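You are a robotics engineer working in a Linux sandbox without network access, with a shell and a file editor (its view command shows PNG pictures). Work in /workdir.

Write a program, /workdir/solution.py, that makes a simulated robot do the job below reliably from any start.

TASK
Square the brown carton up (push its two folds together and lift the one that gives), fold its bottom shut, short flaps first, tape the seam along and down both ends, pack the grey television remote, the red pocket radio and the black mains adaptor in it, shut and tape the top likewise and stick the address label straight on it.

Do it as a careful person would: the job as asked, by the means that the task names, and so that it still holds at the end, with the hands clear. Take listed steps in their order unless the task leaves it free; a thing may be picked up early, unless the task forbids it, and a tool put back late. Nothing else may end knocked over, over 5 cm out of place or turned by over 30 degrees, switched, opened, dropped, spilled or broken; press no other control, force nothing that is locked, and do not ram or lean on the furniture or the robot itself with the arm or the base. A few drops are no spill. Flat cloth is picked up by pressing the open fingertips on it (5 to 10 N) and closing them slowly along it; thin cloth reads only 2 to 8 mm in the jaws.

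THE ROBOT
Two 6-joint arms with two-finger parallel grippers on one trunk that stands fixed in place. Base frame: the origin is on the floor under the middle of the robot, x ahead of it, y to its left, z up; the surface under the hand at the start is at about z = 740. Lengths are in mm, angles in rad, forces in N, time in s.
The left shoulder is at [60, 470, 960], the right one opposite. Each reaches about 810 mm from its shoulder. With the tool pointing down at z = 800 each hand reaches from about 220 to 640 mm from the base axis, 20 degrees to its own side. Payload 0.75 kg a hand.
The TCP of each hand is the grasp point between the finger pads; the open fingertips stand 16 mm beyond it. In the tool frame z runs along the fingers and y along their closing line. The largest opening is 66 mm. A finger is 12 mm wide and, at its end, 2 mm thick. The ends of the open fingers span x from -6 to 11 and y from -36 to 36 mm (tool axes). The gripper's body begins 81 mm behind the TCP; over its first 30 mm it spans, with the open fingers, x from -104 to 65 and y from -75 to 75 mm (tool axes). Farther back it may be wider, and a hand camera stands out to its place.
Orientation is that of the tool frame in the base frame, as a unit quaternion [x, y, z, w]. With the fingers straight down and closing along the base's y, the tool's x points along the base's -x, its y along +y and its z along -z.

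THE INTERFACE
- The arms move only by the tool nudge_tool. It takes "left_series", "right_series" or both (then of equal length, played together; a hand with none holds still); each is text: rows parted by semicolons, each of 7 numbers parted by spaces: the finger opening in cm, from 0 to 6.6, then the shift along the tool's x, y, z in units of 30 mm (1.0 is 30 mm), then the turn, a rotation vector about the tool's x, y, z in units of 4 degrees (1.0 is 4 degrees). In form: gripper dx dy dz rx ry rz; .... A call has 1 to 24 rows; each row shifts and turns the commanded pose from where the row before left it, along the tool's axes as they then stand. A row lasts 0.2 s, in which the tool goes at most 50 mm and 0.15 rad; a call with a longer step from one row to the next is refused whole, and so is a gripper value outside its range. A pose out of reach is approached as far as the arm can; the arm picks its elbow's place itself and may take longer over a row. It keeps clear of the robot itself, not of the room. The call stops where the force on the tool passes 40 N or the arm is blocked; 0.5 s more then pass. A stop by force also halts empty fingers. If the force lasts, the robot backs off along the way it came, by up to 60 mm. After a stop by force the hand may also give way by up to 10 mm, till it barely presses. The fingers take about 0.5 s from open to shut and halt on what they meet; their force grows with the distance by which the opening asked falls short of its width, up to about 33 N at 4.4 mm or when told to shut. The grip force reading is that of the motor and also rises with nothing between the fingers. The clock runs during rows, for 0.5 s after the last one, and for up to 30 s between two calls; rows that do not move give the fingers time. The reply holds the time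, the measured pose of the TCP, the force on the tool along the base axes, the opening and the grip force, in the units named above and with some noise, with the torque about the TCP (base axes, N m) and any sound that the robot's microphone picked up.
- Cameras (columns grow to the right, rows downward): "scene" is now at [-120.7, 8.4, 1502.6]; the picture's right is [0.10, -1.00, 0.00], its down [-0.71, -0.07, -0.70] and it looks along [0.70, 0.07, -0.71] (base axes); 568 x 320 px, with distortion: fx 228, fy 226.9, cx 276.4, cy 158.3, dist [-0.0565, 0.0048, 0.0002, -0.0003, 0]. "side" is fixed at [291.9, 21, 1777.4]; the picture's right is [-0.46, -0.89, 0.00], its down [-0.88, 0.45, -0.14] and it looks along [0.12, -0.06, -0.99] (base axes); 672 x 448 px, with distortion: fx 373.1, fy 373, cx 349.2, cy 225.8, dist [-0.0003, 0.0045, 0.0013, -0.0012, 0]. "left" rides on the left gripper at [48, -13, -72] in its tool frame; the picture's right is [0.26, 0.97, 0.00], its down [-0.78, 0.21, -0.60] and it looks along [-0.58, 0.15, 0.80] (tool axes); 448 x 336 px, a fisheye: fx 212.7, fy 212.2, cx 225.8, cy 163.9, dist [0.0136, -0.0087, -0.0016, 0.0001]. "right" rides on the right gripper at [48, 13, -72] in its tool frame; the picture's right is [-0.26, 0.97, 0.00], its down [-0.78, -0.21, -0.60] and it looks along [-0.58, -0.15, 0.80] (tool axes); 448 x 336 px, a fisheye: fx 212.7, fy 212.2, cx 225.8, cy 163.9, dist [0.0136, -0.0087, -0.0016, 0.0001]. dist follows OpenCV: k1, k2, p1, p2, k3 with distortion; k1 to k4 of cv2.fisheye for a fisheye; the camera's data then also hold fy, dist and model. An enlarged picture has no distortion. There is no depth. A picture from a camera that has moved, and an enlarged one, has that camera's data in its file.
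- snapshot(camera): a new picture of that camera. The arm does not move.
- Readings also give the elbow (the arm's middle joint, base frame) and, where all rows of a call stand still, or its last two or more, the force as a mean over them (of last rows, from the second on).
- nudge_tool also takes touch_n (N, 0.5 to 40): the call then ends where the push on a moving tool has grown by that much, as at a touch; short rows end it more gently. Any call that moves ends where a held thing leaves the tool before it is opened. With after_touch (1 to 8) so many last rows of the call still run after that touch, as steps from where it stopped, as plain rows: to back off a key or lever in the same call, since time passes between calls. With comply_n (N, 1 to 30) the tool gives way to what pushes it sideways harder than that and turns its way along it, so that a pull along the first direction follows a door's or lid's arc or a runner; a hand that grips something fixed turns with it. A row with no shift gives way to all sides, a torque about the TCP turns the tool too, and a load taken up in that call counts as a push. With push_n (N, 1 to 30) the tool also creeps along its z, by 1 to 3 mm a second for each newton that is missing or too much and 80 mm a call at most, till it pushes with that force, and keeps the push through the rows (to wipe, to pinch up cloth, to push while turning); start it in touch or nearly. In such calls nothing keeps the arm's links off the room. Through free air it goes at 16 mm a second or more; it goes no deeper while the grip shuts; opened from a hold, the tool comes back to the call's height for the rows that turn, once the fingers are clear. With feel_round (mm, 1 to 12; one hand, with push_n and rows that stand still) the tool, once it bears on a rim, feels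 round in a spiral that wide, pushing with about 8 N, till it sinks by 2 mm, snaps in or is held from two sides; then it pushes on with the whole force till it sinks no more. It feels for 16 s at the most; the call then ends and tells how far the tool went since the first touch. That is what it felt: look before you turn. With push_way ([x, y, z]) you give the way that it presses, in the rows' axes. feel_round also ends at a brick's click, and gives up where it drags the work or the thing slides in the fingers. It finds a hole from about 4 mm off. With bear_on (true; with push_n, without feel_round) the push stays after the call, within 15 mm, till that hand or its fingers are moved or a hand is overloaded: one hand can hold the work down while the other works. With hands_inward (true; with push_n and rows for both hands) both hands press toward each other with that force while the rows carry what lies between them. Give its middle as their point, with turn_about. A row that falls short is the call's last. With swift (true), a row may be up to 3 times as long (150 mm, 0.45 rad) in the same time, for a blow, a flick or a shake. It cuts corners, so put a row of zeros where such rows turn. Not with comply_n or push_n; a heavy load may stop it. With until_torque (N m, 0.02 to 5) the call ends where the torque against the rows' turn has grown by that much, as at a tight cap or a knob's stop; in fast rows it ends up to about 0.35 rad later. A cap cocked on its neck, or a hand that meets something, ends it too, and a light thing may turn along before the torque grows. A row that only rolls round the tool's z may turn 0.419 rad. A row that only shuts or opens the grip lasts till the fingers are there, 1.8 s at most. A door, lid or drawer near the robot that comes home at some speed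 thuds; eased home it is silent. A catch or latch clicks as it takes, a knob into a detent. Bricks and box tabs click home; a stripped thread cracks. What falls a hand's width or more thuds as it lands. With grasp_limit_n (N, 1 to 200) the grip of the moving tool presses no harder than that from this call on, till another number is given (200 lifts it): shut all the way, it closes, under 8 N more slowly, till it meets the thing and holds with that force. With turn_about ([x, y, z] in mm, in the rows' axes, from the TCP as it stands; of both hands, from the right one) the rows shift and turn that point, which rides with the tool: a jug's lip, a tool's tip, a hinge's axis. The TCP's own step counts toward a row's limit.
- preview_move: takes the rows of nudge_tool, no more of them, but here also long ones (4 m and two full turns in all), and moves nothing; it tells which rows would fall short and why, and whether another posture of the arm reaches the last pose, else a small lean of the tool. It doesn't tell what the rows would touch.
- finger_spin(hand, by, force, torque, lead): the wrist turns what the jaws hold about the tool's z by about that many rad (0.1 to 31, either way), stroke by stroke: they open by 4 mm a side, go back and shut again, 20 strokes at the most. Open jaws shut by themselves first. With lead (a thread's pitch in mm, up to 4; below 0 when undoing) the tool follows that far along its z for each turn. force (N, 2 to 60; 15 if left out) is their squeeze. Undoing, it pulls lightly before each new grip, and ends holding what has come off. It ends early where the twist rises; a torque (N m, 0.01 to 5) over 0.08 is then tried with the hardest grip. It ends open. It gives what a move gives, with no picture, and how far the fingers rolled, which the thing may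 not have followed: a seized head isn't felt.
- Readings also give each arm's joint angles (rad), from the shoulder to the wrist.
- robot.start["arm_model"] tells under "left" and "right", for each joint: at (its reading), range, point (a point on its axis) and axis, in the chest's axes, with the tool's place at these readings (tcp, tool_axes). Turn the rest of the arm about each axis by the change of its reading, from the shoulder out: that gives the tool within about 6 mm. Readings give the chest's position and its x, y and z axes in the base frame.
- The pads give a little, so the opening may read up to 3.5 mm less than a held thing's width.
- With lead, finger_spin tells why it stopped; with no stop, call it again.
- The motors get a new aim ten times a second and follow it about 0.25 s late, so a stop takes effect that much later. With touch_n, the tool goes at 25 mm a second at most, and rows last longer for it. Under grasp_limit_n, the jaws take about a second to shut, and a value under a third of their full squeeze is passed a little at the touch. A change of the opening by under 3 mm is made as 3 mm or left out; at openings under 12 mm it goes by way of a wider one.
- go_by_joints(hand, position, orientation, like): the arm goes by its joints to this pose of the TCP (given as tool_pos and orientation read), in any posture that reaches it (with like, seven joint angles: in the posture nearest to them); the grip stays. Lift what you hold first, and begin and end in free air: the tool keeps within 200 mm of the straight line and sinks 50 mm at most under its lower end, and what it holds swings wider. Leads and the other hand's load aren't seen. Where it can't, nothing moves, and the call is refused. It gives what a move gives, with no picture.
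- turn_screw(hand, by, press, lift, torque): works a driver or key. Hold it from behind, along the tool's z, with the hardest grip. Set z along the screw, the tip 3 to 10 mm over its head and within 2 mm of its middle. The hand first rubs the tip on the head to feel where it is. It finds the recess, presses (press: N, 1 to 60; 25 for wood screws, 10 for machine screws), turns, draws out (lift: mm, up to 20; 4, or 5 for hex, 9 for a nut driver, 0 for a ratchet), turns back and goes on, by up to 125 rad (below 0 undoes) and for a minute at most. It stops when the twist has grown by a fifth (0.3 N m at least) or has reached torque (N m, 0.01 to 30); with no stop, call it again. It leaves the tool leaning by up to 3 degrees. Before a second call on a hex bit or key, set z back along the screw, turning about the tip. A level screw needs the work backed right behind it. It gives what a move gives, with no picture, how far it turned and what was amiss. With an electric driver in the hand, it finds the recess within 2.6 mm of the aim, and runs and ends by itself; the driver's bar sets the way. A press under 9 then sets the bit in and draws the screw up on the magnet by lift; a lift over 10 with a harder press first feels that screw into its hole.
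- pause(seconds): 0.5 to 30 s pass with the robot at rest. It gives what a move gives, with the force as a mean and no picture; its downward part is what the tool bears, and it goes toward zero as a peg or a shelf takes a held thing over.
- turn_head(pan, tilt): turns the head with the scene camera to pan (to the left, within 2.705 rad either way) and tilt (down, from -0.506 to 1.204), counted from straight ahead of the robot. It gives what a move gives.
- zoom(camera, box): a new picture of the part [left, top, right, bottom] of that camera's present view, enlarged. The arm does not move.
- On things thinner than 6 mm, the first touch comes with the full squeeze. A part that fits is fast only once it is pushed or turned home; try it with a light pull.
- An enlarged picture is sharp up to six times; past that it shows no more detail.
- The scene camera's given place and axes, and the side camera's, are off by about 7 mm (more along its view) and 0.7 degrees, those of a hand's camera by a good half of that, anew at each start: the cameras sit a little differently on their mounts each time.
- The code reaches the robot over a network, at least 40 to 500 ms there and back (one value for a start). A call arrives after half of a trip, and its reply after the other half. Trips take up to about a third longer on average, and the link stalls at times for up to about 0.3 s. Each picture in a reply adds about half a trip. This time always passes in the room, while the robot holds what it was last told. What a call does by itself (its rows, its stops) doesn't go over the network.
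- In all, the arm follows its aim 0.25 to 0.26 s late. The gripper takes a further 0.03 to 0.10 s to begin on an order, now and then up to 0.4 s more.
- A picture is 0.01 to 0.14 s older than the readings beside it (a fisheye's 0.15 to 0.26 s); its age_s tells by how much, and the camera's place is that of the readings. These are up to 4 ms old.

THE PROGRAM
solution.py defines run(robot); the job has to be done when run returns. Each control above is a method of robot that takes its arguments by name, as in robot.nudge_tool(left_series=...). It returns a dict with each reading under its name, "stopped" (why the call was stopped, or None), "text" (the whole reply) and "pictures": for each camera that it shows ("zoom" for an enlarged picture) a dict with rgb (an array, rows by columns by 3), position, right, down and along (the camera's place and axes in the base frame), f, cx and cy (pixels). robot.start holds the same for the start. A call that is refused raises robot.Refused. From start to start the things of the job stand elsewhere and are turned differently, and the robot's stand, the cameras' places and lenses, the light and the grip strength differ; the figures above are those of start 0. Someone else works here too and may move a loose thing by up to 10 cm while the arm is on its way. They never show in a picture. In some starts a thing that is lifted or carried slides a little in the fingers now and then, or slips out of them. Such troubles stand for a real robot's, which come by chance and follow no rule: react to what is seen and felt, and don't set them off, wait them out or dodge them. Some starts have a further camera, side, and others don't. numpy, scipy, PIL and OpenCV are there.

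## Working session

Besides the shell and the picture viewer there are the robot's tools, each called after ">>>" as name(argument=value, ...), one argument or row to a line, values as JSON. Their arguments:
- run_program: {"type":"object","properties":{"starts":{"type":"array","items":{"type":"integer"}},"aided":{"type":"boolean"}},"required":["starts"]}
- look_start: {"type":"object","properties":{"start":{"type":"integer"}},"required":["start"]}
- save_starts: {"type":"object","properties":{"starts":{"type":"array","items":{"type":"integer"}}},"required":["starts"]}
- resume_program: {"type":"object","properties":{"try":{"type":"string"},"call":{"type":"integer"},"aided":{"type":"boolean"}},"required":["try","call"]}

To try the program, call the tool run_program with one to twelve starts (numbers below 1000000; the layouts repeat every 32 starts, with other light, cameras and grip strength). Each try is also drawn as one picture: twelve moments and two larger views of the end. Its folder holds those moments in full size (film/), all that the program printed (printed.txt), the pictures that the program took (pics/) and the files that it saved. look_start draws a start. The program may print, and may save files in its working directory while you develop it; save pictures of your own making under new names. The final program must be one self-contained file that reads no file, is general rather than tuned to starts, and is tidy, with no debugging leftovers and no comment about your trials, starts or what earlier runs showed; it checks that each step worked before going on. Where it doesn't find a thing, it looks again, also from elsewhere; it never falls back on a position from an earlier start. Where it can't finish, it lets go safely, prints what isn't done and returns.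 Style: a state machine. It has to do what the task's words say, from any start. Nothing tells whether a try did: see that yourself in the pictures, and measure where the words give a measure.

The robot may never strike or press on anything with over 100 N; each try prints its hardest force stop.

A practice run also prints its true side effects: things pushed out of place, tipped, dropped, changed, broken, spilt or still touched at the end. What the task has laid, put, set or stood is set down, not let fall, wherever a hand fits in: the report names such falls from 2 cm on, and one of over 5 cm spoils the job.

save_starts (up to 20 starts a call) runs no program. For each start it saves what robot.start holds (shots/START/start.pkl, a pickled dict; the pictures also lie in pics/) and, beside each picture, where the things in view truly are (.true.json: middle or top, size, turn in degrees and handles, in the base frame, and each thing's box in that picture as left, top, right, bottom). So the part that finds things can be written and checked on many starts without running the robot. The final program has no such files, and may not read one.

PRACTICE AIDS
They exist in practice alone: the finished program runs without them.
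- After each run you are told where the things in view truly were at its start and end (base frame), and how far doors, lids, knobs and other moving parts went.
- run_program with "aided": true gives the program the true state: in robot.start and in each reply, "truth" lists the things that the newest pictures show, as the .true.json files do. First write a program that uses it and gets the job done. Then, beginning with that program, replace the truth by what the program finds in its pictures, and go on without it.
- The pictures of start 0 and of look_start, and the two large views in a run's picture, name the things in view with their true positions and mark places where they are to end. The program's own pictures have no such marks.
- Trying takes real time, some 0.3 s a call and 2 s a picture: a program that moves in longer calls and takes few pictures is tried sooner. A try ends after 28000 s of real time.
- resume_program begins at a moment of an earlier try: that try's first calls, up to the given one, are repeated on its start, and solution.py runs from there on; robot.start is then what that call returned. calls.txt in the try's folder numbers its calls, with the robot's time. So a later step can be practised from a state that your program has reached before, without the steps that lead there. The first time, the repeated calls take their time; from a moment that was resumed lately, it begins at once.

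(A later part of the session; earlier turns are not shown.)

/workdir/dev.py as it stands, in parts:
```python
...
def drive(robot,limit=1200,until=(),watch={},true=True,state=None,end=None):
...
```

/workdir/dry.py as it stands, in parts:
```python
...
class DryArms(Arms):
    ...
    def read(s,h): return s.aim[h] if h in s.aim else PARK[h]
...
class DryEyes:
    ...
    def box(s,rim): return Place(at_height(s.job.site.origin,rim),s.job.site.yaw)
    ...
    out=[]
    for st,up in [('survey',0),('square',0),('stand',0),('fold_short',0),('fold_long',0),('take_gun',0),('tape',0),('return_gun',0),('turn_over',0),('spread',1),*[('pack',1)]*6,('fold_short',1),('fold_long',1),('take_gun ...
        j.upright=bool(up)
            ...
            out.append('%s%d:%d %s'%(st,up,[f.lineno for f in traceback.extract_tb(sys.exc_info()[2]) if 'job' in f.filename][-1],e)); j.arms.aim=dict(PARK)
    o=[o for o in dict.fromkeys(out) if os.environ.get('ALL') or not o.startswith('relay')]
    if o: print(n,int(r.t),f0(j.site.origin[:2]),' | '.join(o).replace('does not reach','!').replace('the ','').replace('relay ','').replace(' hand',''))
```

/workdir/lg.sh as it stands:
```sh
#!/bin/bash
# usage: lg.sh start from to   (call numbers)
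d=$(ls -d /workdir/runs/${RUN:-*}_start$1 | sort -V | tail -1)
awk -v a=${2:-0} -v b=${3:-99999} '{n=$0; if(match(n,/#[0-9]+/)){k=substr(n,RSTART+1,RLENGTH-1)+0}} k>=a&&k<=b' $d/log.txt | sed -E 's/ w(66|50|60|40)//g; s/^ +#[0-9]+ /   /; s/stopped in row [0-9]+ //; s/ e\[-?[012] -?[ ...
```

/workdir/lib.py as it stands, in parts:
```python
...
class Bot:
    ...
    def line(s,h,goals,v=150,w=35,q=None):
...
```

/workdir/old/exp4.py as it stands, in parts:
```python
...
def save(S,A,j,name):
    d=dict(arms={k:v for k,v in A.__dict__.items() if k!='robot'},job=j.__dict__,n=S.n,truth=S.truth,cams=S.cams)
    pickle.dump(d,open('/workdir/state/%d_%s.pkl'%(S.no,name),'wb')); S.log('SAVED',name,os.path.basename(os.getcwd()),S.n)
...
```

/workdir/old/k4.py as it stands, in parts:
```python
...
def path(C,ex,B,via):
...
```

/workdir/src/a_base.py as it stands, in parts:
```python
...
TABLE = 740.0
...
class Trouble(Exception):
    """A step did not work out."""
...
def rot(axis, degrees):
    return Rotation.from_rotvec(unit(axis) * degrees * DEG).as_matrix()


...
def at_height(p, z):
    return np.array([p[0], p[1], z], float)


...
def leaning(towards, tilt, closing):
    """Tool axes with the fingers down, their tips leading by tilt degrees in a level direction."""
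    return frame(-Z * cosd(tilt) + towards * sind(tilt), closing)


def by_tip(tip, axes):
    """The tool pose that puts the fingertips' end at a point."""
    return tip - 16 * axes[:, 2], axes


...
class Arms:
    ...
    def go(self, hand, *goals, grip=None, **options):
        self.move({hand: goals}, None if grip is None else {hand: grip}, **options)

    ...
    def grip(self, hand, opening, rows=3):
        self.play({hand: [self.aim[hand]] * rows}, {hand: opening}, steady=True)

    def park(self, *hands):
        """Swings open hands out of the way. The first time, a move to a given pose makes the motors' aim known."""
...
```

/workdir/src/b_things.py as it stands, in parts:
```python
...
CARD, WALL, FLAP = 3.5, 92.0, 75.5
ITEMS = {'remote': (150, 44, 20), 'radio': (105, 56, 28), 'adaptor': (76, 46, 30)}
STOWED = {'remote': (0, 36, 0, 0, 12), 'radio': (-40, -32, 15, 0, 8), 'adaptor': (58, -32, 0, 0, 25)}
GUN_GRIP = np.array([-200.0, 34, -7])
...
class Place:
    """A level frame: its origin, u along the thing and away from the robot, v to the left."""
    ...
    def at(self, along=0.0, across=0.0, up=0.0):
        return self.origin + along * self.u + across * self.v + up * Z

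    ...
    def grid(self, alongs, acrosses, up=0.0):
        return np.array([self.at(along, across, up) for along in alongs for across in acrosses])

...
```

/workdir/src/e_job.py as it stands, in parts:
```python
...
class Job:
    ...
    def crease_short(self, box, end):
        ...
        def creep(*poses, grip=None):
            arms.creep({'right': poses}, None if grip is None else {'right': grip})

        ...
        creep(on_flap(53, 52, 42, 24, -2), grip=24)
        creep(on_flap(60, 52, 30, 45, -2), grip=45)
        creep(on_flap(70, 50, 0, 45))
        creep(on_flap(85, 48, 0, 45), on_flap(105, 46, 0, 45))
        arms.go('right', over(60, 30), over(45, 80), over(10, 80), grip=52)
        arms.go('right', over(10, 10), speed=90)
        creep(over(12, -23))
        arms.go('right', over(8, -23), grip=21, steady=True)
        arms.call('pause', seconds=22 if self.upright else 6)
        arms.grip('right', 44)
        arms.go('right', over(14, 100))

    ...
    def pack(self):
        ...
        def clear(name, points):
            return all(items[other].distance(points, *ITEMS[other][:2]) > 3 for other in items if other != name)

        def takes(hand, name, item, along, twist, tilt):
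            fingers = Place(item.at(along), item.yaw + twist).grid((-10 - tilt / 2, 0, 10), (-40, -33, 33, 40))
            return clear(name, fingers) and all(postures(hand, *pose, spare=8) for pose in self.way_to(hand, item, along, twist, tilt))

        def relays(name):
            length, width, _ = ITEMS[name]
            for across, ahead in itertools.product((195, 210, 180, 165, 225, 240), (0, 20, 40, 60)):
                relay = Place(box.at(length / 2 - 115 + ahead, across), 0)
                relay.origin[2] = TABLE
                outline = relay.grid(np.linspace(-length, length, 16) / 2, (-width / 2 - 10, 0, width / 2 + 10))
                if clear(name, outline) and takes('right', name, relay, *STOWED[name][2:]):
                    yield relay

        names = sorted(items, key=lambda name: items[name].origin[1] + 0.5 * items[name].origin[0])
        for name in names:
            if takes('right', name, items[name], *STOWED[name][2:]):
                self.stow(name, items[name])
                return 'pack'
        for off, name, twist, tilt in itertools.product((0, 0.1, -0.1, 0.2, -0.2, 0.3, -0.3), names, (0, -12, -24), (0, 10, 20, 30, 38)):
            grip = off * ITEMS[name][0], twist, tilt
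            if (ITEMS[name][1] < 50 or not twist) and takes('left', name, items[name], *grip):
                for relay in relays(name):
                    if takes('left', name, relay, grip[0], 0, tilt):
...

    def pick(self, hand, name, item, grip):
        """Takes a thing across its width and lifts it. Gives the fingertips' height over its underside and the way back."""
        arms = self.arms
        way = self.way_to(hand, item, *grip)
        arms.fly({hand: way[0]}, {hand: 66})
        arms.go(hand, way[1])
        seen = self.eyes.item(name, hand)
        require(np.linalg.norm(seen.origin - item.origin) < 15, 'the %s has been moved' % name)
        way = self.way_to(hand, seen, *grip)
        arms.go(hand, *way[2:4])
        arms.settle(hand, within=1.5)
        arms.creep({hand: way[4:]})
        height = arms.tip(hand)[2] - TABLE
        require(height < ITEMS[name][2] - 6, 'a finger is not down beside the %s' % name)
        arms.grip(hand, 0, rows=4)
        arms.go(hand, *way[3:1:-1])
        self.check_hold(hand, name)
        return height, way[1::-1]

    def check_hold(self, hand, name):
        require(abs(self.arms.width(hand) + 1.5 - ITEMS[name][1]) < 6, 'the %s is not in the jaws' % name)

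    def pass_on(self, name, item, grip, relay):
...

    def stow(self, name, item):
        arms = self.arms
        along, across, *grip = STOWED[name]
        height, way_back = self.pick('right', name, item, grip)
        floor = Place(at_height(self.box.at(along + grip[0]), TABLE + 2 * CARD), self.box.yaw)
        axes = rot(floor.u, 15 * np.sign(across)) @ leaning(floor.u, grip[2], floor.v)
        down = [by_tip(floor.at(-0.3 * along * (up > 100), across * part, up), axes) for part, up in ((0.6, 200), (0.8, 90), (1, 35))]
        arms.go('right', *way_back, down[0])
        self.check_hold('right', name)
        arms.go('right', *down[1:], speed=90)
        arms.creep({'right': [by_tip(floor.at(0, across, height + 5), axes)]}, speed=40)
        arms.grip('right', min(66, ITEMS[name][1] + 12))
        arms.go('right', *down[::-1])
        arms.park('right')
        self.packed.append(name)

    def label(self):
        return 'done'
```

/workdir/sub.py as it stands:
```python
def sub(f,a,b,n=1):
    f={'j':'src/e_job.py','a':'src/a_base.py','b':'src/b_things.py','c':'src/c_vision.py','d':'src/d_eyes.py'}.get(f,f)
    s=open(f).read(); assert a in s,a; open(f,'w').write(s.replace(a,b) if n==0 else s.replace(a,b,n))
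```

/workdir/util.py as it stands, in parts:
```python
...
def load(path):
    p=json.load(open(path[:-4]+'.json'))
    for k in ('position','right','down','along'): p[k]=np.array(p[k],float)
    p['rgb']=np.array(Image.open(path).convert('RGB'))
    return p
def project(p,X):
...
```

>>> resume_program(
  try="051_start13",
  call=258,
  aided=true,
)

```text
start 13: the program ran to its end; ended at 543 s after 44 calls; force stops 1, the hardest at 40 N; side effects: parcel back top is still touched; parcel front top is still touched; picture: runs/055_start13/film.png
truly, at the start (base frame, mm): brown carton middle [383.0, -131.0, 742.0], turned -88.0 degrees; grey television remote middle [367.0, 111.0, 750.0], turned -88.0 degrees; brown carton inside top [343.0, -132.0, 818.0], turned -88.0 degrees; red pocket radio middle [323.0, 44.0, 754.0], turned 89.0 degrees; black mains adaptor middle [545.0, 80.0, 755.0], turned -90.0 degrees; address label middle [629.0, -100.0, 815.0], turned -90.0 degrees; brown carton back wall middle [388.0, -280.0, 751.0], turned to 178.0 degrees (shut 90.0, open 0.0); brown carton back bottom flap middle [304.0, -283.0, 751.0], turned to 0.0 degrees (shut 90.0, open 0.0); brown carton front bottom flap middle [299.0, -133.0, 742.0], turned to 0.0 degrees (shut 90.0, open 0.0); brown carton left wall middle [381.0, -96.0, 748.0], turned to 2.0 degrees (shut 90.0, open 0.0); brown carton back top flap middle [471.0, -278.0, 751.0], turned to 0.0 degrees (shut 90.0, open 0.0); brown carton right bottom flap middle [309.0, -318.0, 744.0], turned to -0.0 degrees (shut 90.0, open 0.0); brown carton left bottom flap middle [302.0, -98.0, 748.0], turned to 0.0 degrees (shut 90.0, open 0.0); brown carton front top flap middle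 [466.0, -128.0, 742.0], turned to 0.0 degrees (shut 90.0, open 0.0); brown carton left top flap middle [461.0, -93.0, 748.0], turned to 0.0 degrees (shut 90.0, open 0.0); label feeder middle [655.0, -100.0, 777.0], turned -90.0 degrees
truly, at the end (base frame, mm): brown carton middle [427.0, -97.0, 787.0], turned -15.0 degrees; grey television remote middle [420.0, -133.0, 757.0], turned -103.0 degrees; brown carton inside top [408.0, -171.0, 748.0], turned -15.0 degrees; red pocket radio middle [364.0, -185.0, 761.0], turned 76.0 degrees; black mains adaptor middle [458.0, -215.0, 762.0], turned -104.0 degrees; address label middle [629.0, -100.0, 815.0], turned -90.0 degrees; brown carton back top flap middle [391.0, -233.0, 869.0], turned to 19.2 degrees (shut 90.0, open 0.0); brown carton front top flap middle [424.0, -107.0, 870.0], turned to 16.6 degrees (shut 90.0, open 0.0); brown carton back wall middle [388.0, -245.0, 787.0], turned to 89.9 degrees (shut 90.0, open 0.0); brown carton right top flap middle [479.0, -189.0, 835.0], turned to 80.9 degrees (shut 90.0, open 0.0); brown carton left top flap middle [336.0, -152.0, 834.0], turned to 82.1 degrees (shut 90.0, open 0.0); brown carton front bottom flap middle [417.0, -133.0, 742.0], turned to 90.0 degrees (shut 90.0, open 0.0); brown carton right wall middle [516.0, -199.0, 787.0], turned to 90.1 degrees (shut 90.0, open 0.0); brown carton left wall middle [299.0, -143.0, 787.0], turned to 90.1 degrees (shut 90.0, open 0.0); brown carton right bottom flap middle [479.0, -189.0, 745.0], turned to 89.7 degrees (shut 90.0, open 0.0); brown carton left bottom flap middle [336.0, -152.0, 745.0], turned to 89.7 degrees (shut 90.0, open 0.0)
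truly, parts that move: brown carton back wall turns from 90 (shut) to 0 (open) degrees: 178 at the start, 88.2 to 178 on the way, 89.9 at the end; brown carton back bottom flap turns from 90 (shut) to 0 (open) degrees: 0 at the start, 0 to 90 on the way, 90 at the end; brown carton front bottom flap turns from 90 (shut) to 0 (open) degrees: 0 at the start, 0 to 90.1 on the way, 90 at the end; brown carton left wall turns from 90 (shut) to 0 (open) degrees: 2 at the start, 2 to 91.8 on the way, 90.1 at the end; brown carton back top flap turns from 90 (shut) to 0 (open) degrees: 0 at the start, -28.7 to 19.2 on the way, 19.2 at the end; brown carton right bottom flap turns from 90 (shut) to 0 (open) degrees: -0 at the start, -0 to 89.8 on the way, 89.7 at the end; brown carton left bottom flap turns from 90 (shut) to 0 (open) degrees: 0 at the start, 0 to 89.8 on the way, 89.7 at the end; brown carton front top flap turns from 90 (shut) to 0 (open) degrees: 0 at the start, -14.1 to 16.7 on the way, 16.6 at the end
```

```bash
cd /workdir; W=200 ./lg.sh 13 268 330 | sed -E 's/in\[[^]]*\]//' | grep -E ":13[0-9] |fold_long|STOP|Troub|==" | cut -c1-150
```

```text
#271 crease_short:130 |R[294 -142 809] F[2 5 9] w52 ||  y-13 sq92 bt-29 ft-14 lt117
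#272 crease_short:131 |R[293 -142 807] e[4 -1 -1] F[7 4 6] w26 ||  y-13 sq92 bt-29 ft-14 lt134
#274 crease_short:133 |R[291 -141 807] F[6 4 3] w44 ||  y-13 sq92 bt-29 ft-14 lt128
#275 crease_short:134 |R[292 -143 929] e[-3 -0 -2] F[-1 -2 -9] w44 ||  y-12 sq92 bt-29 ft-14 lt81
#289 crease_short:130 |R[489 -177 811] e[2 1 3] F[5 2 8] w52 ||  y-14 sq92 bt-29 ft-14 lt81 rt120
#290 crease_short:131 |R[489 -177 810] F[-12 -6 7] w26 ||  y-13 sq92 bt-29 ft-14 lt81 rt132
#292 crease_short:133 |R[492 -176 811] e[0 2 3] F[-5 -3 6] w44 ||  y-13 sq92 bt-29 ft-14 lt81 rt126
#293 crease_short:134 |R[481 -178 926] e[-4 -1 -5] F[-2 0 -8] w44 ||  y-13 sq92 bt-29 ft-14 lt81 rt80
== fold_long call 295 t 531
#297 fold_long:160 |L[432 -18 926] F[-11 12 0] |R[358 -315 924] F[3 -1 5] ||  y-13 sq92 bt-29 ft-14 lt81 rt80
#298 fold_long:161 |L[428 -34 873] F[-13 15 1] |R[362 -299 875] e[-3 -0 -0] F[-10 -3 3]
#299 fold_long:163 |L[426 -60 887] F[-12 16 -0] |R[369 -275 885] F[-10 -5 -1] ||  y-13 sq92 bt-17 ft-14 lt81 rt80
#300 fold_long:163 |L[422 -74 891] F[-14 21 0] |R[373 -260 889] e[-1 -3 -1] F[-12 -8 1] ||  y-13 sq92 bt-7 ft-2 lt81 rt80
#301 fold_long:163 |L[421 -92 889] e[5 4 1] F[-15 25 2] |R[379 -239 889] F[-12 -11 2] ||  y-13 sq90 bt16 ft13 lt82 rt80
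   STOP (left hand): the force on the tool passed its limit at 40 N (the readings
Traceback (most recent call last):  File "/workdir/src/e_job.py", line 163, in fold_longjob.Trouble: the arm was stopped
```

```bash
cd /workdir; python3 - <<'E'
from sub import sub
sub('b',"STOWED = {'remote': (0, 36, 0, 0, 12), 'radio': (-40, -32, 15, 0, 8), 'adaptor': (58, -32, 0, 0, 25)}",
"""# In the carton: across, turn, height over the floor, the hand's lean. Only the flat remote lies under the short flaps.
STOWED = {'remote': (36, 0, 0, 15), 'adaptor': (-26, 0, 0, -12), 'radio': (-11, -90, 30, 0)}
GRIP = (0, 0, 9)""")
s=open('src/e_job.py').read()
a=s.index("    def stow(self")
b=s.index("    def label(self")
s=s[:a]+'''    def stow(self, name, item):
        arms = self.arms
        across, turn, bed, lean = STOWED[name]
        height, way_back = self.pick('right', name, item, GRIP)
        floor = Place(at_height(self.box.origin, TABLE + 2 * CARD), self.box.yaw)
        axes = rot(floor.u, lean) @ rot(Z, turn) @ leaning(floor.u, GRIP[2], floor.v)
        down = [by_tip(floor.at(0, across * part, up), axes) for part, up in ((0.6, 200), (0.8, 100), (1, 35 + bed))]
        arms.go('right', *way_back, down[0])
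        self.check_hold('right', name)
        arms.go('right', *down[1:], speed=90)
        arms.creep({'right': [by_tip(floor.at(0, across, bed + height + abs(lean) / 3), axes)]}, speed=40)
        arms.grip('right', min(66, ITEMS[name][1] + 12))
        arms.go('right', *down[::-1])
        arms.park('right')
        self.packed.append(name)

'''+s[b:]
s=s.replace("*STOWED[name][2:]","*GRIP")
s=s.replace("""        names = sorted(items, key=lambda name: items[name].origin[1] + 0.5 * items[name].origin[0])
""","""        names = sorted(items.keys() - {'radio'} or items, key=lambda name: items[name].origin[1] + 0.5 * items[name].origin[0])
""")
s=s.replace("seconds=22 if self.upright else 6","seconds=18")
open('src/e_job.py','w').write(s)
E
ALL=1 python3 dry.py $(seq 0 31) | sed -E 's/(square|stand|fold_long|tape|return_gun|turn_over)[01]:[0-9]+ [^|]*\|?//g' | cut -c1-150; python3 - <<'E'
import pickle,numpy as np
L=pickle.load(open('/workdir/layouts.pkl','rb'))
for n in range(32):
    T=L[n]; print(n,*[k[:3]+'(%d,%d)'%tuple(T[v]['centre'][:2]) for k,v in (('lab','address label'),('rem','grey television remote'),('rad','red pocket radio'),('ada','black mains adaptor'))],end='\n' if n%2 else '  |  ')
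E
```

```text
0 592 [350 -195] rem[0 0 0] | ada[0 0 0] | rad[0 0 0]
1 463 [399 -195]  rem[0 0 20] | pack1:394 there is no room to take things
2 570 [350 -195]  rem[0 0 0] | ada[0 0 0] | rad[0 0 0]
3 545 [395 -195]  rem[0 0 10] | ada[0 0 10]
4 566 [407 -195]  ada[0 -24 38] | rem[15 -12 10] | rad[0 0 10]
5 414 [373 -195]  pack1:394 there is no room to take things
6 359 [426 -195]     pack1:394 there is no room to take things |  
7 594 [359 -195] rem[0 0 0] | ada[0 0 20] | rad[0 0 0]
8 492 [377 -195] rem[0 0 20] | pack1:394 there is no room to take things
9 594 [350 -195] rem[0 0 0] | ada[0 0 0] | rad[0 0 0]
10 401 [405 -195]   pack1:394 there is no room to take things
11 592 [350 -195] rem[0 0 0] | ada[0 0 0] | rad[0 0 0]
12 491 [371 -195] rem[0 0 10] | pack1:394 there is no room to take things
13 572 [375 -195] ada[0 0 20] | rem[30 0 10]
14 594 [356 -195] rem[0 0 0] | ada[0 0 10] | rad[0 0 0]
15 492 [387 -195] rem[0 0 20] | pack1:394 there is no room to take things
16 493 [386 -195] ada[0 0 30] | pack1:394 there is no room to take things
17 595 [361 -195] rem[0 0 10] | ada[0 0 30] | rad[0 0 0]
18 593 [350 -195] rem[0 0 0] | ada[0 0 0] | rad[0 0 0]
19 592 [350 -195] rem[0 0 0] | ada[0 0 0] | rad[0 0 0]
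20 593 [350 -195] rem[0 -12 0] | ada[0 0 0] | rad[0 0 0]
21 428 [386 -224]     ada[0 0 38] |  
22 573 [388 -195] rem[0 0 0] | ada[0 -12 30]
23 428 [375 -227]     ada[0 -12 38] |  
24 466 [402 -195]  ada[0 -24 38] | pack1:394 there is no room to take things
25 414 [368 -195]  pack1:394 there is no room to take things
26 468 [373 -195]  rem[0 0 20] | pack1:394 there is no room to take things
27 443 [364 -195] pack1:394 there is no room to take things
28 571 [375 -195] rem[0 0 0] | ada[0 0 20]
29 571 [375 -195] rem[0 0 0] | ada[0 0 20]
30 571 [375 -195] rem[0 0 0] | ada[0 0 20]
31 571 [375 -195] rem[0 0 0] | ada[0 0 20]
0 lab(579,-50) rem(340,175) rad(320,92) ada(495,130)  |  1 lab(653,-79) rem(407,142) rad(424,43) ada(537,67)
2 lab(604,-33) rem(343,180) rad(372,88) ada(520,129)  |  3 lab(649,-82) rem(417,143) rad(316,44) ada(553,102)
4 lab(661,-90) rem(452,122) rad(473,46) ada(596,50)  |  5 lab(627,-134) rem(375,76) rad(346,-6) ada(569,22)
6 lab(680,-143) rem(426,89) rad(387,-11) ada(614,48)  |  7 lab(613,-33) rem(381,180) rad(326,81) ada(565,110)
8 lab(631,-95) rem(369,126) rad(408,39) ada(562,104)  |  9 lab(588,-39) rem(340,175) rad(357,93) ada(541,152)
10 lab(659,-134) rem(456,78) rad(383,-16) ada(601,52)  |  11 lab(579,-50) rem(340,175) rad(337,90) ada(495,130)
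12 lab(625,-92) rem(357,114) rad(337,37) ada(541,74)  |  13 lab(629,-100) rem(367,111) rad(323,44) ada(545,80)
14 lab(610,-36) rem(407,176) rad(334,85) ada(574,146)  |  15 lab(641,-92) rem(422,112) rad(425,38) ada(583,98)
16 lab(640,-77) rem(366,145) rad(422,37) ada(557,111)  |  17 lab(615,-89) rem(378,126) rad(431,42) ada(572,71)
18 lab(582,-47) rem(340,177) rad(368,96) ada(533,150)  |  19 lab(596,-45) rem(370,162) rad(338,87) ada(530,140)
20 lab(588,-43) rem(340,175) rad(382,88) ada(502,133)  |  21 lab(640,-193) rem(371,7) rad(337,-72) ada(515,-49)
22 lab(642,-84) rem(403,121) rad(371,48) ada(567,48)  |  23 lab(629,-200) rem(390,25) rad(359,-78) ada(545,-20)
24 lab(656,-87) rem(438,138) rad(470,31) ada(625,65)  |  25 lab(622,-89) rem(367,118) rad(407,29) ada(547,107)
26 lab(627,-91) rem(372,134) rad(396,36) ada(556,48)  |  27 lab(618,-95) rem(361,150) rad(366,32) ada(527,80)
28 lab(629,-100) rem(390,125) rad(370,42) ada(545,80)  |  29 lab(629,-100) rem(390,125) rad(370,42) ada(545,80)
30 lab(629,-100) rem(390,125) rad(370,42) ada(545,80)  |  31 lab(629,-100) rem(390,125) rad(370,42) ada(545,80)
```

```bash
cd /workdir; python3 - <<'E'
from sub import sub
s=open('src/e_job.py').read()
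a=s.index("        def relays(name):")
b=s.index("    def pick(self")
s=s[:a]+'''        def spots(name):
            """Places where the right hand can take a thing, or out of the way if its turn has not come."""
            length, width, _ = ITEMS[name]
            if name in due:
                middles = [box.at(length / 2 - 115 + ahead, across)
                           for across, ahead in itertools.product((195, 210, 180, 165, 225, 240), (0, 20, 40, 60))]
            else:
                middles = [(x, y) for y, x in itertools.product((260, 330, 400), (400, 480))]
            for spot in (Place(at_height(middle, TABLE), 0) for middle in middles):
                outline = spot.grid(np.linspace(-length, length, 16) / 2, (-width / 2 - 25, 0, width / 2 + 25))
                if clear(name, outline) and (name not in due or takes('right', name, spot, *GRIP)):
                    yield spot

        due = sorted(items.keys() - {'radio'} or items, key=lambda name: items[name].origin[1] + 0.5 * items[name].origin[0])
        for name in due:
            if takes('right', name, items[name], *GRIP):
                self.stow(name, items[name])
                return 'pack'
        for names in due, [name for name in items if name not in due and items[name].origin[1] < 230]:
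            for off, name, twist, tilt in itertools.product((0, 0.1, -0.1, 0.2, -0.2), names, (0, -12, -24), (0, 10, 20, 30, 38)):
                grip = off * ITEMS[name][0], twist, tilt
                if (ITEMS[name][1] < 50 or not twist) and takes('left', name, items[name], *grip):
                    for spot in spots(name):
                        if takes('left', name, spot, grip[0], 0, tilt):
                            self.pass_on(name, items[name], grip, spot)
                            return 'pack'
        raise Trouble('there is no room to take the things')

'''+s[b:]
open('src/e_job.py','w').write(s)
sub('dry.py',"*[('pack',1)]*6","*[('pack',1)]*8")
sub('dry.py',"dict.fromkeys(out)","(out if os.environ.get('ALL') else dict.fromkeys(out))")
E
ALL=1 python3 dry.py $(seq 0 29) | sed -E 's/(square|stand|fold_long|tape|return_gun|turn_over)[01]:[0-9]+ [^|]*\|?//g; s/\[0 0 0\]//g; s/(pack1.*things).*/\1/' | cut -c1-110
```

```text
0 592 [350 -195] rem | ada | rad
1 587 [399 -195]  rad | ada[0 0 20] | rem | rad
2 570 [350 -195]  rem | ada | rad
3 545 [395 -195]  rem[0 0 10] | ada[0 0 10]
4 588 [407 -195]  ada[0 -24 38] | rad[0 0 10] | rem | rad
5 586 [373 -195]  rad | rem | ada[0 0 30] | rad
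6 531 [426 -195]     rad | rem[0 0 10] | ada[0 -12 38] | rad |  
7 593 [359 -195] rem | ada[0 0 20] | rad
8 615 [377 -195] rad | rem | ada[0 0 20] | rad
9 594 [350 -195] rem | ada | rad
10 574 [405 -195]   rad | rem | ada[0 -12 38] | rad
11 592 [350 -195] rem | ada | rad
12 614 [371 -195] rad | rem | ada[0 0 20] | rad
13 615 [375 -195] rem[30 -12 30] | rad | ada[0 0 20] | rad
14 594 [356 -195] rem | ada[0 0 10] | rad
15 616 [387 -195] rad | rem | ada[0 0 38] | rad
16 615 [386 -195] rad | rem | ada[0 0 30] | rad
17 617 [361 -195] ada[0 0 30] | rad | rem | rad
18 593 [350 -195] rem | ada | rad
19 592 [350 -195] rem | ada | rad
20 593 [350 -195] rem[0 -12 0] | ada | rad
21 428 [386 -224]     ada[0 0 38] |  
22 616 [388 -195] rem[0 0 10] | rad | ada[0 -12 30] | rad
23 428 [375 -227]     ada[0 -12 38] |  
24 589 [402 -195]  ada[0 -24 38] | rad[0 0 10] | rem | rad
25 587 [368 -195]  rad | rem | ada[0 0 10] | rad
26 592 [373 -195]  rad | rem | ada[0 0 30] | rad
27 615 [364 -195] rad | rem | ada[0 0 10] | rad
28 614 [375 -195] rad | rem | ada[0 0 20] | rad
29 614 [375 -195] rad | rem | ada[0 0 20] | rad
```

```bash
cd /workdir; cat > solution.py <<'E'
import sys; sys.path.insert(0,'/workdir')
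from dev import *
def run(robot):
    drive(robot,1200,until=('label',),watch={'tape':(500,'side')})
E
```

```text
(no output)
```

>>> resume_program(
  try="050_start13",
  call=164,
  aided=true,
)

```text
start 13: the program ran to its end; ended at 296 s after 4 calls; force stops 0; side effects: none; picture: runs/056_start13/film.png
truly, at the start (base frame, mm): brown carton middle [383.0, -131.0, 742.0], turned -88.0 degrees; grey television remote middle [367.0, 111.0, 750.0], turned -88.0 degrees; brown carton inside top [343.0, -132.0, 818.0], turned -88.0 degrees; red pocket radio middle [323.0, 44.0, 754.0], turned 89.0 degrees; black mains adaptor middle [545.0, 80.0, 755.0], turned -90.0 degrees; address label middle [629.0, -100.0, 815.0], turned -90.0 degrees; brown carton back wall middle [388.0, -280.0, 751.0], turned to 178.0 degrees (shut 90.0, open 0.0); brown carton back bottom flap middle [304.0, -283.0, 751.0], turned to 0.0 degrees (shut 90.0, open 0.0); brown carton front bottom flap middle [299.0, -133.0, 742.0], turned to 0.0 degrees (shut 90.0, open 0.0); brown carton left wall middle [381.0, -96.0, 748.0], turned to 2.0 degrees (shut 90.0, open 0.0); brown carton back top flap middle [471.0, -278.0, 751.0], turned to 0.0 degrees (shut 90.0, open 0.0); brown carton right bottom flap middle [309.0, -318.0, 744.0], turned to -0.0 degrees (shut 90.0, open 0.0); brown carton left bottom flap middle [302.0, -98.0, 748.0], turned to 0.0 degrees (shut 90.0, open 0.0); brown carton front top flap middle [466.0, -128.0, 742.0], turned to 0.0 degrees (shut 90.0, open 0.0); brown carton left top flap middle [461.0, -93.0, 748.0], turned to 0.0 degrees (shut 90.0, open 0.0); label feeder middle [655.0, -100.0, 777.0], turned -90.0 degrees
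truly, at the end (base frame, mm): brown carton middle [405.0, -104.0, 787.0], turned -13.0 degrees; grey television remote middle [367.0, 111.0, 750.0], turned -88.0 degrees; brown carton inside top [387.0, -178.0, 748.0], turned -13.0 degrees; red pocket radio middle [321.0, 58.0, 754.0], turned 92.0 degrees; black mains adaptor middle [545.0, 80.0, 755.0], turned -90.0 degrees; address label middle [629.0, -100.0, 815.0], turned -90.0 degrees; brown carton back top flap middle [360.0, -270.0, 866.0], turned to -28.8 degrees (shut 90.0, open 0.0); red tape gun middle [457.0, -509.0, 769.0], turned 10.0 degrees; brown carton back wall middle [365.0, -252.0, 787.0], turned to 88.2 degrees (shut 90.0, open 0.0); brown carton right top flap middle [494.0, -204.0, 867.0], turned to 0.1 degrees (shut 90.0, open 0.0); brown carton left top flap middle [276.0, -152.0, 867.0], turned to -0.0 degrees (shut 90.0, open 0.0)
truly, parts that move: brown carton back wall turns from 90 (shut) to 0 (open) degrees: 178 at the start, 88.2 to 178 on the way, 88.2 at the end; brown carton back bottom flap turns from 90 (shut) to 0 (open) degrees: 0 at the start, 0 to 90.2 on the way, 90.1 at the end; brown carton front bottom flap turns from 90 (shut) to 0 (open) degrees: 0 at the start, 0 to 90.3 on the way, 90.2 at the end; brown carton left wall turns from 90 (shut) to 0 (open) degrees: 2 at the start, 2 to 91.8 on the way, 91.8 at the end; brown carton back top flap turns from 90 (shut) to 0 (open) degrees: 0 at the start, -56.1 to 0 on the way, -28.8 at the end; brown carton right bottom flap turns from 90 (shut) to 0 (open) degrees: -0 at the start, -0 to 90 on the way, 89.9 at the end; brown carton left bottom flap turns from 90 (shut) to 0 (open) degrees: 0 at the start, 0 to 90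 on the way, 89.9 at the end; brown carton front top flap turns from 90 (shut) to 0 (open) degrees: 0 at the start, -30.9 to 1.6 on the way, -14 at the end
```

```bash
cd /workdir; W=200 ./lg.sh 13 164 500 | sed -E 's/ F\[[^]]*\]//g' | grep -E "rem|rad|ada|:134 |fold_long|STOP|Troub|==|heard" | sed -E 's/\|[LR]\[[^]]*\]( e\[[^]]*\])?//g' | cut -c1-130
```

```text
(no output)
```

```bash
cd /workdir; cat runs/056_start13/log.txt | cut -c1-400
```

```text
resumed /workdir/state/050_start13_164.pkl
== pack call 164 t 294
Traceback (most recent call last):  File "/workdir/src/e_job.py", line 399, in packjob.Trouble: there is no room to take the things
```

```bash
cd /workdir; python3 - <<'E'
from sub import sub
sub('j','''        def spots(name):
            """Places where the right hand can take a thing, or out of the way if its turn has not come."""
            length, width, _ = ITEMS[name]
            if name in due:''','''        def spots(name, passing):
            """Places where the right hand can take a thing, or else places out of the way."""
            length, width, _ = ITEMS[name]
            if passing:''')
sub('j',"(name not in due or takes('right', name, spot, *GRIP))","(not passing or takes('right', name, spot, *GRIP))")
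sub('j',"""        for names in due, [name for name in items if name not in due and items[name].origin[1] < 230]:
            for off, name, twist, tilt in itertools.product((0, 0.1, -0.1, 0.2, -0.2), names, (0, -12, -24), (0, 10, 20, 30, 38)):
                grip = off * ITEMS[name][0], twist, tilt
                if (ITEMS[name][1] < 50 or not twist) and takes('left', name, items[name], *grip):
                    for spot in spots(name):""","""        in_the_way = sorted((name for name in items if items[name].origin[1] < 230), key=lambda name: items[name].origin[1])
        for passing, names in (True, due), (False, in_the_way):
            for name, off, twist, tilt in itertools.product(names, (0, 0.1, -0.1, 0.2, -0.2, 0.3, -0.3), (0, -12, -24), (0, 10, 20, 30, 38)):
                grip = off * ITEMS[name][0], twist, tilt
                if (ITEMS[name][1] < 50 or not twist) and takes('left', name, items[name], *grip):
                    for spot in spots(name, passing):""")
E
ALL=1 python3 dry.py 4 6 10 13 22 | sed -E 's/(square|stand|fold_long|tape|return_gun|turn_over)[01]:[0-9]+ [^|]*\|?//g; s/\[0 0 0\]//g; s/(pack1.*things).*/\1/' | cut -c1-110
```

```text
4 588 [407 -195]  ada[0 -24 38] | rad[0 0 10] | rem | rad
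6 531 [426 -195]     rad | rem[0 0 10] | ada[0 -12 38] | rad |  
10 574 [405 -195]   rad | rem | ada[0 -12 38] | rad
13 615 [375 -195] rem[30 -12 30] | rad | ada[0 0 20] | rad
22 616 [388 -195] rem[0 0 10] | rad | ada[0 -12 30] | rad
```

>>> resume_program(
  try="050_start13",
  call=164,
  aided=true,
)

```text
start 13: the program ran to its end; ended at 342 s after 42 calls; force stops 0; side effects: sent remote on the floor; sent adaptor on the floor; sent adaptor was dropped, not set down; sent remote was dropped, not set down; picture: runs/057_start13/film.png
truly, at the start (base frame, mm): brown carton middle [383.0, -131.0, 742.0], turned -88.0 degrees; grey television remote middle [367.0, 111.0, 750.0], turned -88.0 degrees; brown carton inside top [343.0, -132.0, 818.0], turned -88.0 degrees; red pocket radio middle [323.0, 44.0, 754.0], turned 89.0 degrees; black mains adaptor middle [545.0, 80.0, 755.0], turned -90.0 degrees; address label middle [629.0, -100.0, 815.0], turned -90.0 degrees; brown carton back wall middle [388.0, -280.0, 751.0], turned to 178.0 degrees (shut 90.0, open 0.0); brown carton back bottom flap middle [304.0, -283.0, 751.0], turned to 0.0 degrees (shut 90.0, open 0.0); brown carton front bottom flap middle [299.0, -133.0, 742.0], turned to 0.0 degrees (shut 90.0, open 0.0); brown carton left wall middle [381.0, -96.0, 748.0], turned to 2.0 degrees (shut 90.0, open 0.0); brown carton back top flap middle [471.0, -278.0, 751.0], turned to 0.0 degrees (shut 90.0, open 0.0); brown carton right bottom flap middle [309.0, -318.0, 744.0], turned to -0.0 degrees (shut 90.0, open 0.0); brown carton left bottom flap middle [302.0, -98.0, 748.0], turned to 0.0 degrees (shut 90.0, open 0.0); brown carton front top flap middle [466.0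, -128.0, 742.0], turned to 0.0 degrees (shut 90.0, open 0.0); brown carton left top flap middle [461.0, -93.0, 748.0], turned to 0.0 degrees (shut 90.0, open 0.0); label feeder middle [655.0, -100.0, 777.0], turned -90.0 degrees
truly, at the end (base frame, mm): brown carton middle [405.0, -104.0, 787.0], turned -13.0 degrees; grey television remote middle [394.0, 406.0, 10.0], turned -89.0 degrees; brown carton inside top [387.0, -178.0, 748.0], turned -13.0 degrees; red pocket radio middle [321.0, 58.0, 754.0], turned 92.0 degrees; black mains adaptor middle [397.0, 265.0, 15.0], turned -91.0 degrees; address label middle [629.0, -100.0, 815.0], turned -90.0 degrees; brown carton back top flap middle [360.0, -270.0, 866.0], turned to -28.8 degrees (shut 90.0, open 0.0); red tape gun middle [457.0, -509.0, 769.0], turned 10.0 degrees; brown carton back wall middle [365.0, -252.0, 787.0], turned to 88.2 degrees (shut 90.0, open 0.0); brown carton right top flap middle [494.0, -204.0, 867.0], turned to 0.1 degrees (shut 90.0, open 0.0); brown carton left top flap middle [276.0, -152.0, 867.0], turned to -0.0 degrees (shut 90.0, open 0.0)
truly, parts that move: brown carton back wall turns from 90 (shut) to 0 (open) degrees: 178 at the start, 88.2 to 178 on the way, 88.2 at the end; brown carton back bottom flap turns from 90 (shut) to 0 (open) degrees: 0 at the start, 0 to 90.1 on the way, 90.1 at the end; brown carton front bottom flap turns from 90 (shut) to 0 (open) degrees: 0 at the start, 0 to 90.2 on the way, 90.2 at the end; brown carton left wall turns from 90 (shut) to 0 (open) degrees: 2 at the start, 2 to 91.8 on the way, 91.8 at the end; brown carton back top flap turns from 90 (shut) to 0 (open) degrees: 0 at the start, -28.8 to 0 on the way, -28.8 at the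 end; brown carton right bottom flap turns from 90 (shut) to 0 (open) degrees: -0 at the start, -0 to 89.9 on the way, 89.9 at the end; brown carton left bottom flap turns from 90 (shut) to 0 (open) degrees: 0 at the start, 0 to 89.9 on the way, 89.9 at the end; brown carton front top flap turns from 90 (shut) to 0 (open) degrees: 0 at the start, -14 to 0 on the way, -14 at the end
```

```bash
cd /workdir; W=200 ./lg.sh 13 164 600 | sed -E 's/ F\[[^]]*\]//g' | grep -E "rem|rad|ada|:134 |fold_long|STOP|Troub|==|heard" | sed -E 's/\|[LR]\[[^]]*\]( e\[[^]]*\])?//g' | cut -c1-130
```

```text
#169 pick:406  || in[387 -178 748] y-13 sq92 bt-29 ft-14 rem[367 111 750] y2 rad[321 58 754] y2 ada[545 80 755] y0
#176 pick:416  w45 || in[387 -178 748] y-13 sq92 bt-29 ft-14 ada[546 85 755] y-1
#177 pick:417  w45 || in[387 -178 748] y-13 sq92 bt-29 ft-14 ada[543 86 784] y-1
#178 pass_on:428  w45 || in[387 -178 748] y-13 sq92 bt-29 ft-14 ada[400 265 789] y0
#179 pass_on:429  w45 || in[387 -178 748] y-13 sq92 bt-29 ft-14 ada[397 264 756] y-1
   heard: thud, thud
#180 pass_on:430  || in[387 -178 748] y-13 sq92 bt-29 ft-14 ada[397 265 26] y-1
#181 pass_on:431  || in[387 -178 748] y-13 sq92 bt-29 ft-14 ada[397 265 15] y-1
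== pack call 183 t 318
#195 pick:416  w43 || in[387 -178 748] y-13 sq92 bt-29 ft-14 rem[366 115 750] y3
#196 pick:417  w43 || in[387 -178 748] y-13 sq92 bt-29 ft-14 rem[365 116 783] y3
#197 pass_on:428  w43 || in[387 -178 748] y-13 sq92 bt-29 rem[395 403 787] y1
#198 pass_on:429  w43 || in[387 -178 748] y-13 sq92 bt-29 rem[394 406 751] y1
   heard: thud, thud
#199 pass_on:430  || in[387 -178 748] y-13 sq92 bt-29 rem[394 406 18] y1
#200 pass_on:431  || in[387 -178 748] y-13 sq92 bt-29 rem[394 406 10] y1
== pack call 202 t 341
Traceback (most recent call last):  File "/workdir/src/e_job.py", line 400, in packjob.Trouble: there is no room to take the thing
```

```bash
cd /workdir; cat util.py; python3 - <<'E'
import util,cv2,numpy as np,pickle
from PIL import Image
L=pickle.load(open('layouts.pkl','rb'))
ims=[]
for n in (0,6,13,21):
    s=pickle.load(open('shots/%d/start.pkl'%n,'rb')); p=s['pictures']['scene']
    xs=np.arange(1000,100,-2.); ys=np.arange(450,-850,-2.)
    P=np.stack(np.broadcast_arrays(xs[:,None],ys[None,:],740.),-1).reshape(-1,3)
    uv=util.project(p,P).reshape(len(xs),len(ys),2).astype(np.float32)
    im=cv2.remap(p['rgb'],uv[...,0],uv[...,1],cv2.INTER_LINEAR)
    for y in range(-800,401,200): cv2.putText(im,str(y),(int((450-y)/2)-10,445),0,.4,(0,255,255),1); cv2.line(im,(int((450-y)/2),425),(int((450-y)/2),435),(0,255,255))
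    for x in range(200,1000,200): cv2.putText(im,'-%d'%x,(0,int((1000-x)/2)+4),0,.4,(0,255,255),1)
    ims.append(im); print(n,L[n]['address label']['centre'])
Image.fromarray(np.vstack([np.hstack(ims[:2]),np.hstack(ims[2:])])).save('m.png')
E
```

```text
import json, numpy as np, cv2
from PIL import Image, ImageDraw
def load(path):
    p=json.load(open(path[:-4]+'.json'))
    for k in ('position','right','down','along'): p[k]=np.array(p[k],float)
    p['rgb']=np.array(Image.open(path).convert('RGB'))
    return p
def project(p,X):
    X=np.atleast_2d(np.asarray(X,float))-p['position']
    c=np.stack([X@p['right'],X@p['down'],X@p['along']],-1)
    fy=p.get('fy',p['f']); d=p.get('dist')
    if p.get('model')=='fisheye':
        r=np.hypot(c[:,0],c[:,1])+1e-9; t=np.arctan2(r,c[:,2])
        td=t*(1+d[0]*t**2+d[1]*t**4+d[2]*t**6+d[3]*t**8)
        x,y=c[:,0]/r*td,c[:,1]/r*td
    else:
        x,y=c[:,0]/c[:,2],c[:,1]/c[:,2]
        if d is not None:
            r2=x*x+y*y; k=1+d[0]*r2+d[1]*r2**2+d[4]*r2**3
            x,y=x*k+2*d[2]*x*y+d[3]*(r2+2*x*x), y*k+d[2]*(r2+2*y*y)+2*d[3]*x*y
    return np.stack([p['f']*x+p['cx'],fy*y+p['cy']],-1)
def rays(p,uv):
    uv=np.atleast_2d(np.asarray(uv,float))
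    fy=p.get('fy',p['f']); d=p.get('dist')
    x,y=(uv[:,0]-p['cx'])/p['f'],(uv[:,1]-p['cy'])/fy
    if p.get('model')=='fisheye':
        td=np.hypot(x,y)+1e-9; t=td.copy()
        for _ in range(8): t=td/(1+d[0]*t**2+d[1]*t**4+d[2]*t**6+d[3]*t**8)
        c=np.stack([x/td*np.sin(t),y/td*np.sin(t),np.cos(t)],-1)
    else:
        if d is not None:
            x0,y0=x.copy(),y.copy()
            for _ in range(12):
                r2=x*x+y*y; k=1+d[0]*r2+d[1]*r2**2+d[4]*r2**3
                x,y=(x0-2*d[2]*x*y-d[3]*(r2+2*x*x))/k,(y0-d[2]*(r2+2*y*y)-2*d[3]*x*y)/k
        c=np.stack([x,y,np.ones_like(x)],-1)
    w=c@np.stack([p['right'],p['down'],p['along']])
    return w/np.linalg.norm(w,axis=1,keepdims=True)
def onplane(p,uv,z):
    r=rays(p,uv); return p['position']+r*((z-p['position'][2])/r[:,2])[:,None]
def ortho(p,x0,x1,y0,y1,z,s=1.0,grid=None):
    xs=np.arange(x1,x0,-1/s); ys=np.arange(y1,y0,-1/s)
    Y,X=np.meshgrid(ys,xs)
    uv=project(p,np.stack([X.ravel(),Y.ravel(),np.full(X.size,z)],-1)).reshape(*X.shape,2).astype(np.float32)
    im=cv2.remap(p['rgb'],uv[...,0],uv[...,1],cv2.INTER_CUBIC)
    if grid:
        I=Image.fromarray(im); D=ImageDraw.Draw(I,'RGBA')
        for x in np.arange(np.ceil(x0/grid)*grid,x1,grid):
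            D.line([(0,(x1-x)*s),(I.width,(x1-x)*s)],fill=(0,255,255,70)); D.text((0,(x1-x)*s),str(int(x)),fill=(0,255,255))
        for y in np.arange(np.ceil(y0/grid)*grid,y1,grid):
            D.line([((y1-y)*s,0),((y1-y)*s,I.height)],fill=(0,255,255,70)); D.text(((y1-y)*s,0),str(int(y)),fill=(0,255,255))
        im=np.array(I)
    return im
def tri(obs):
    A=np.zeros((3,3)); b=np.zeros(3)
    for p,uv in obs:
        r=rays(p,uv)[0]; M=np.eye(3)-np.outer(r,r); A+=M; b+=M@p['position']
    return np.linalg.solve(A,b)
0 [579.0, -50.0, 815.0]
6 [680.0, -143.0, 815.0]
13 [629.0, -100.0, 815.0]
21 [640.0, -193.0, 815.0]
```

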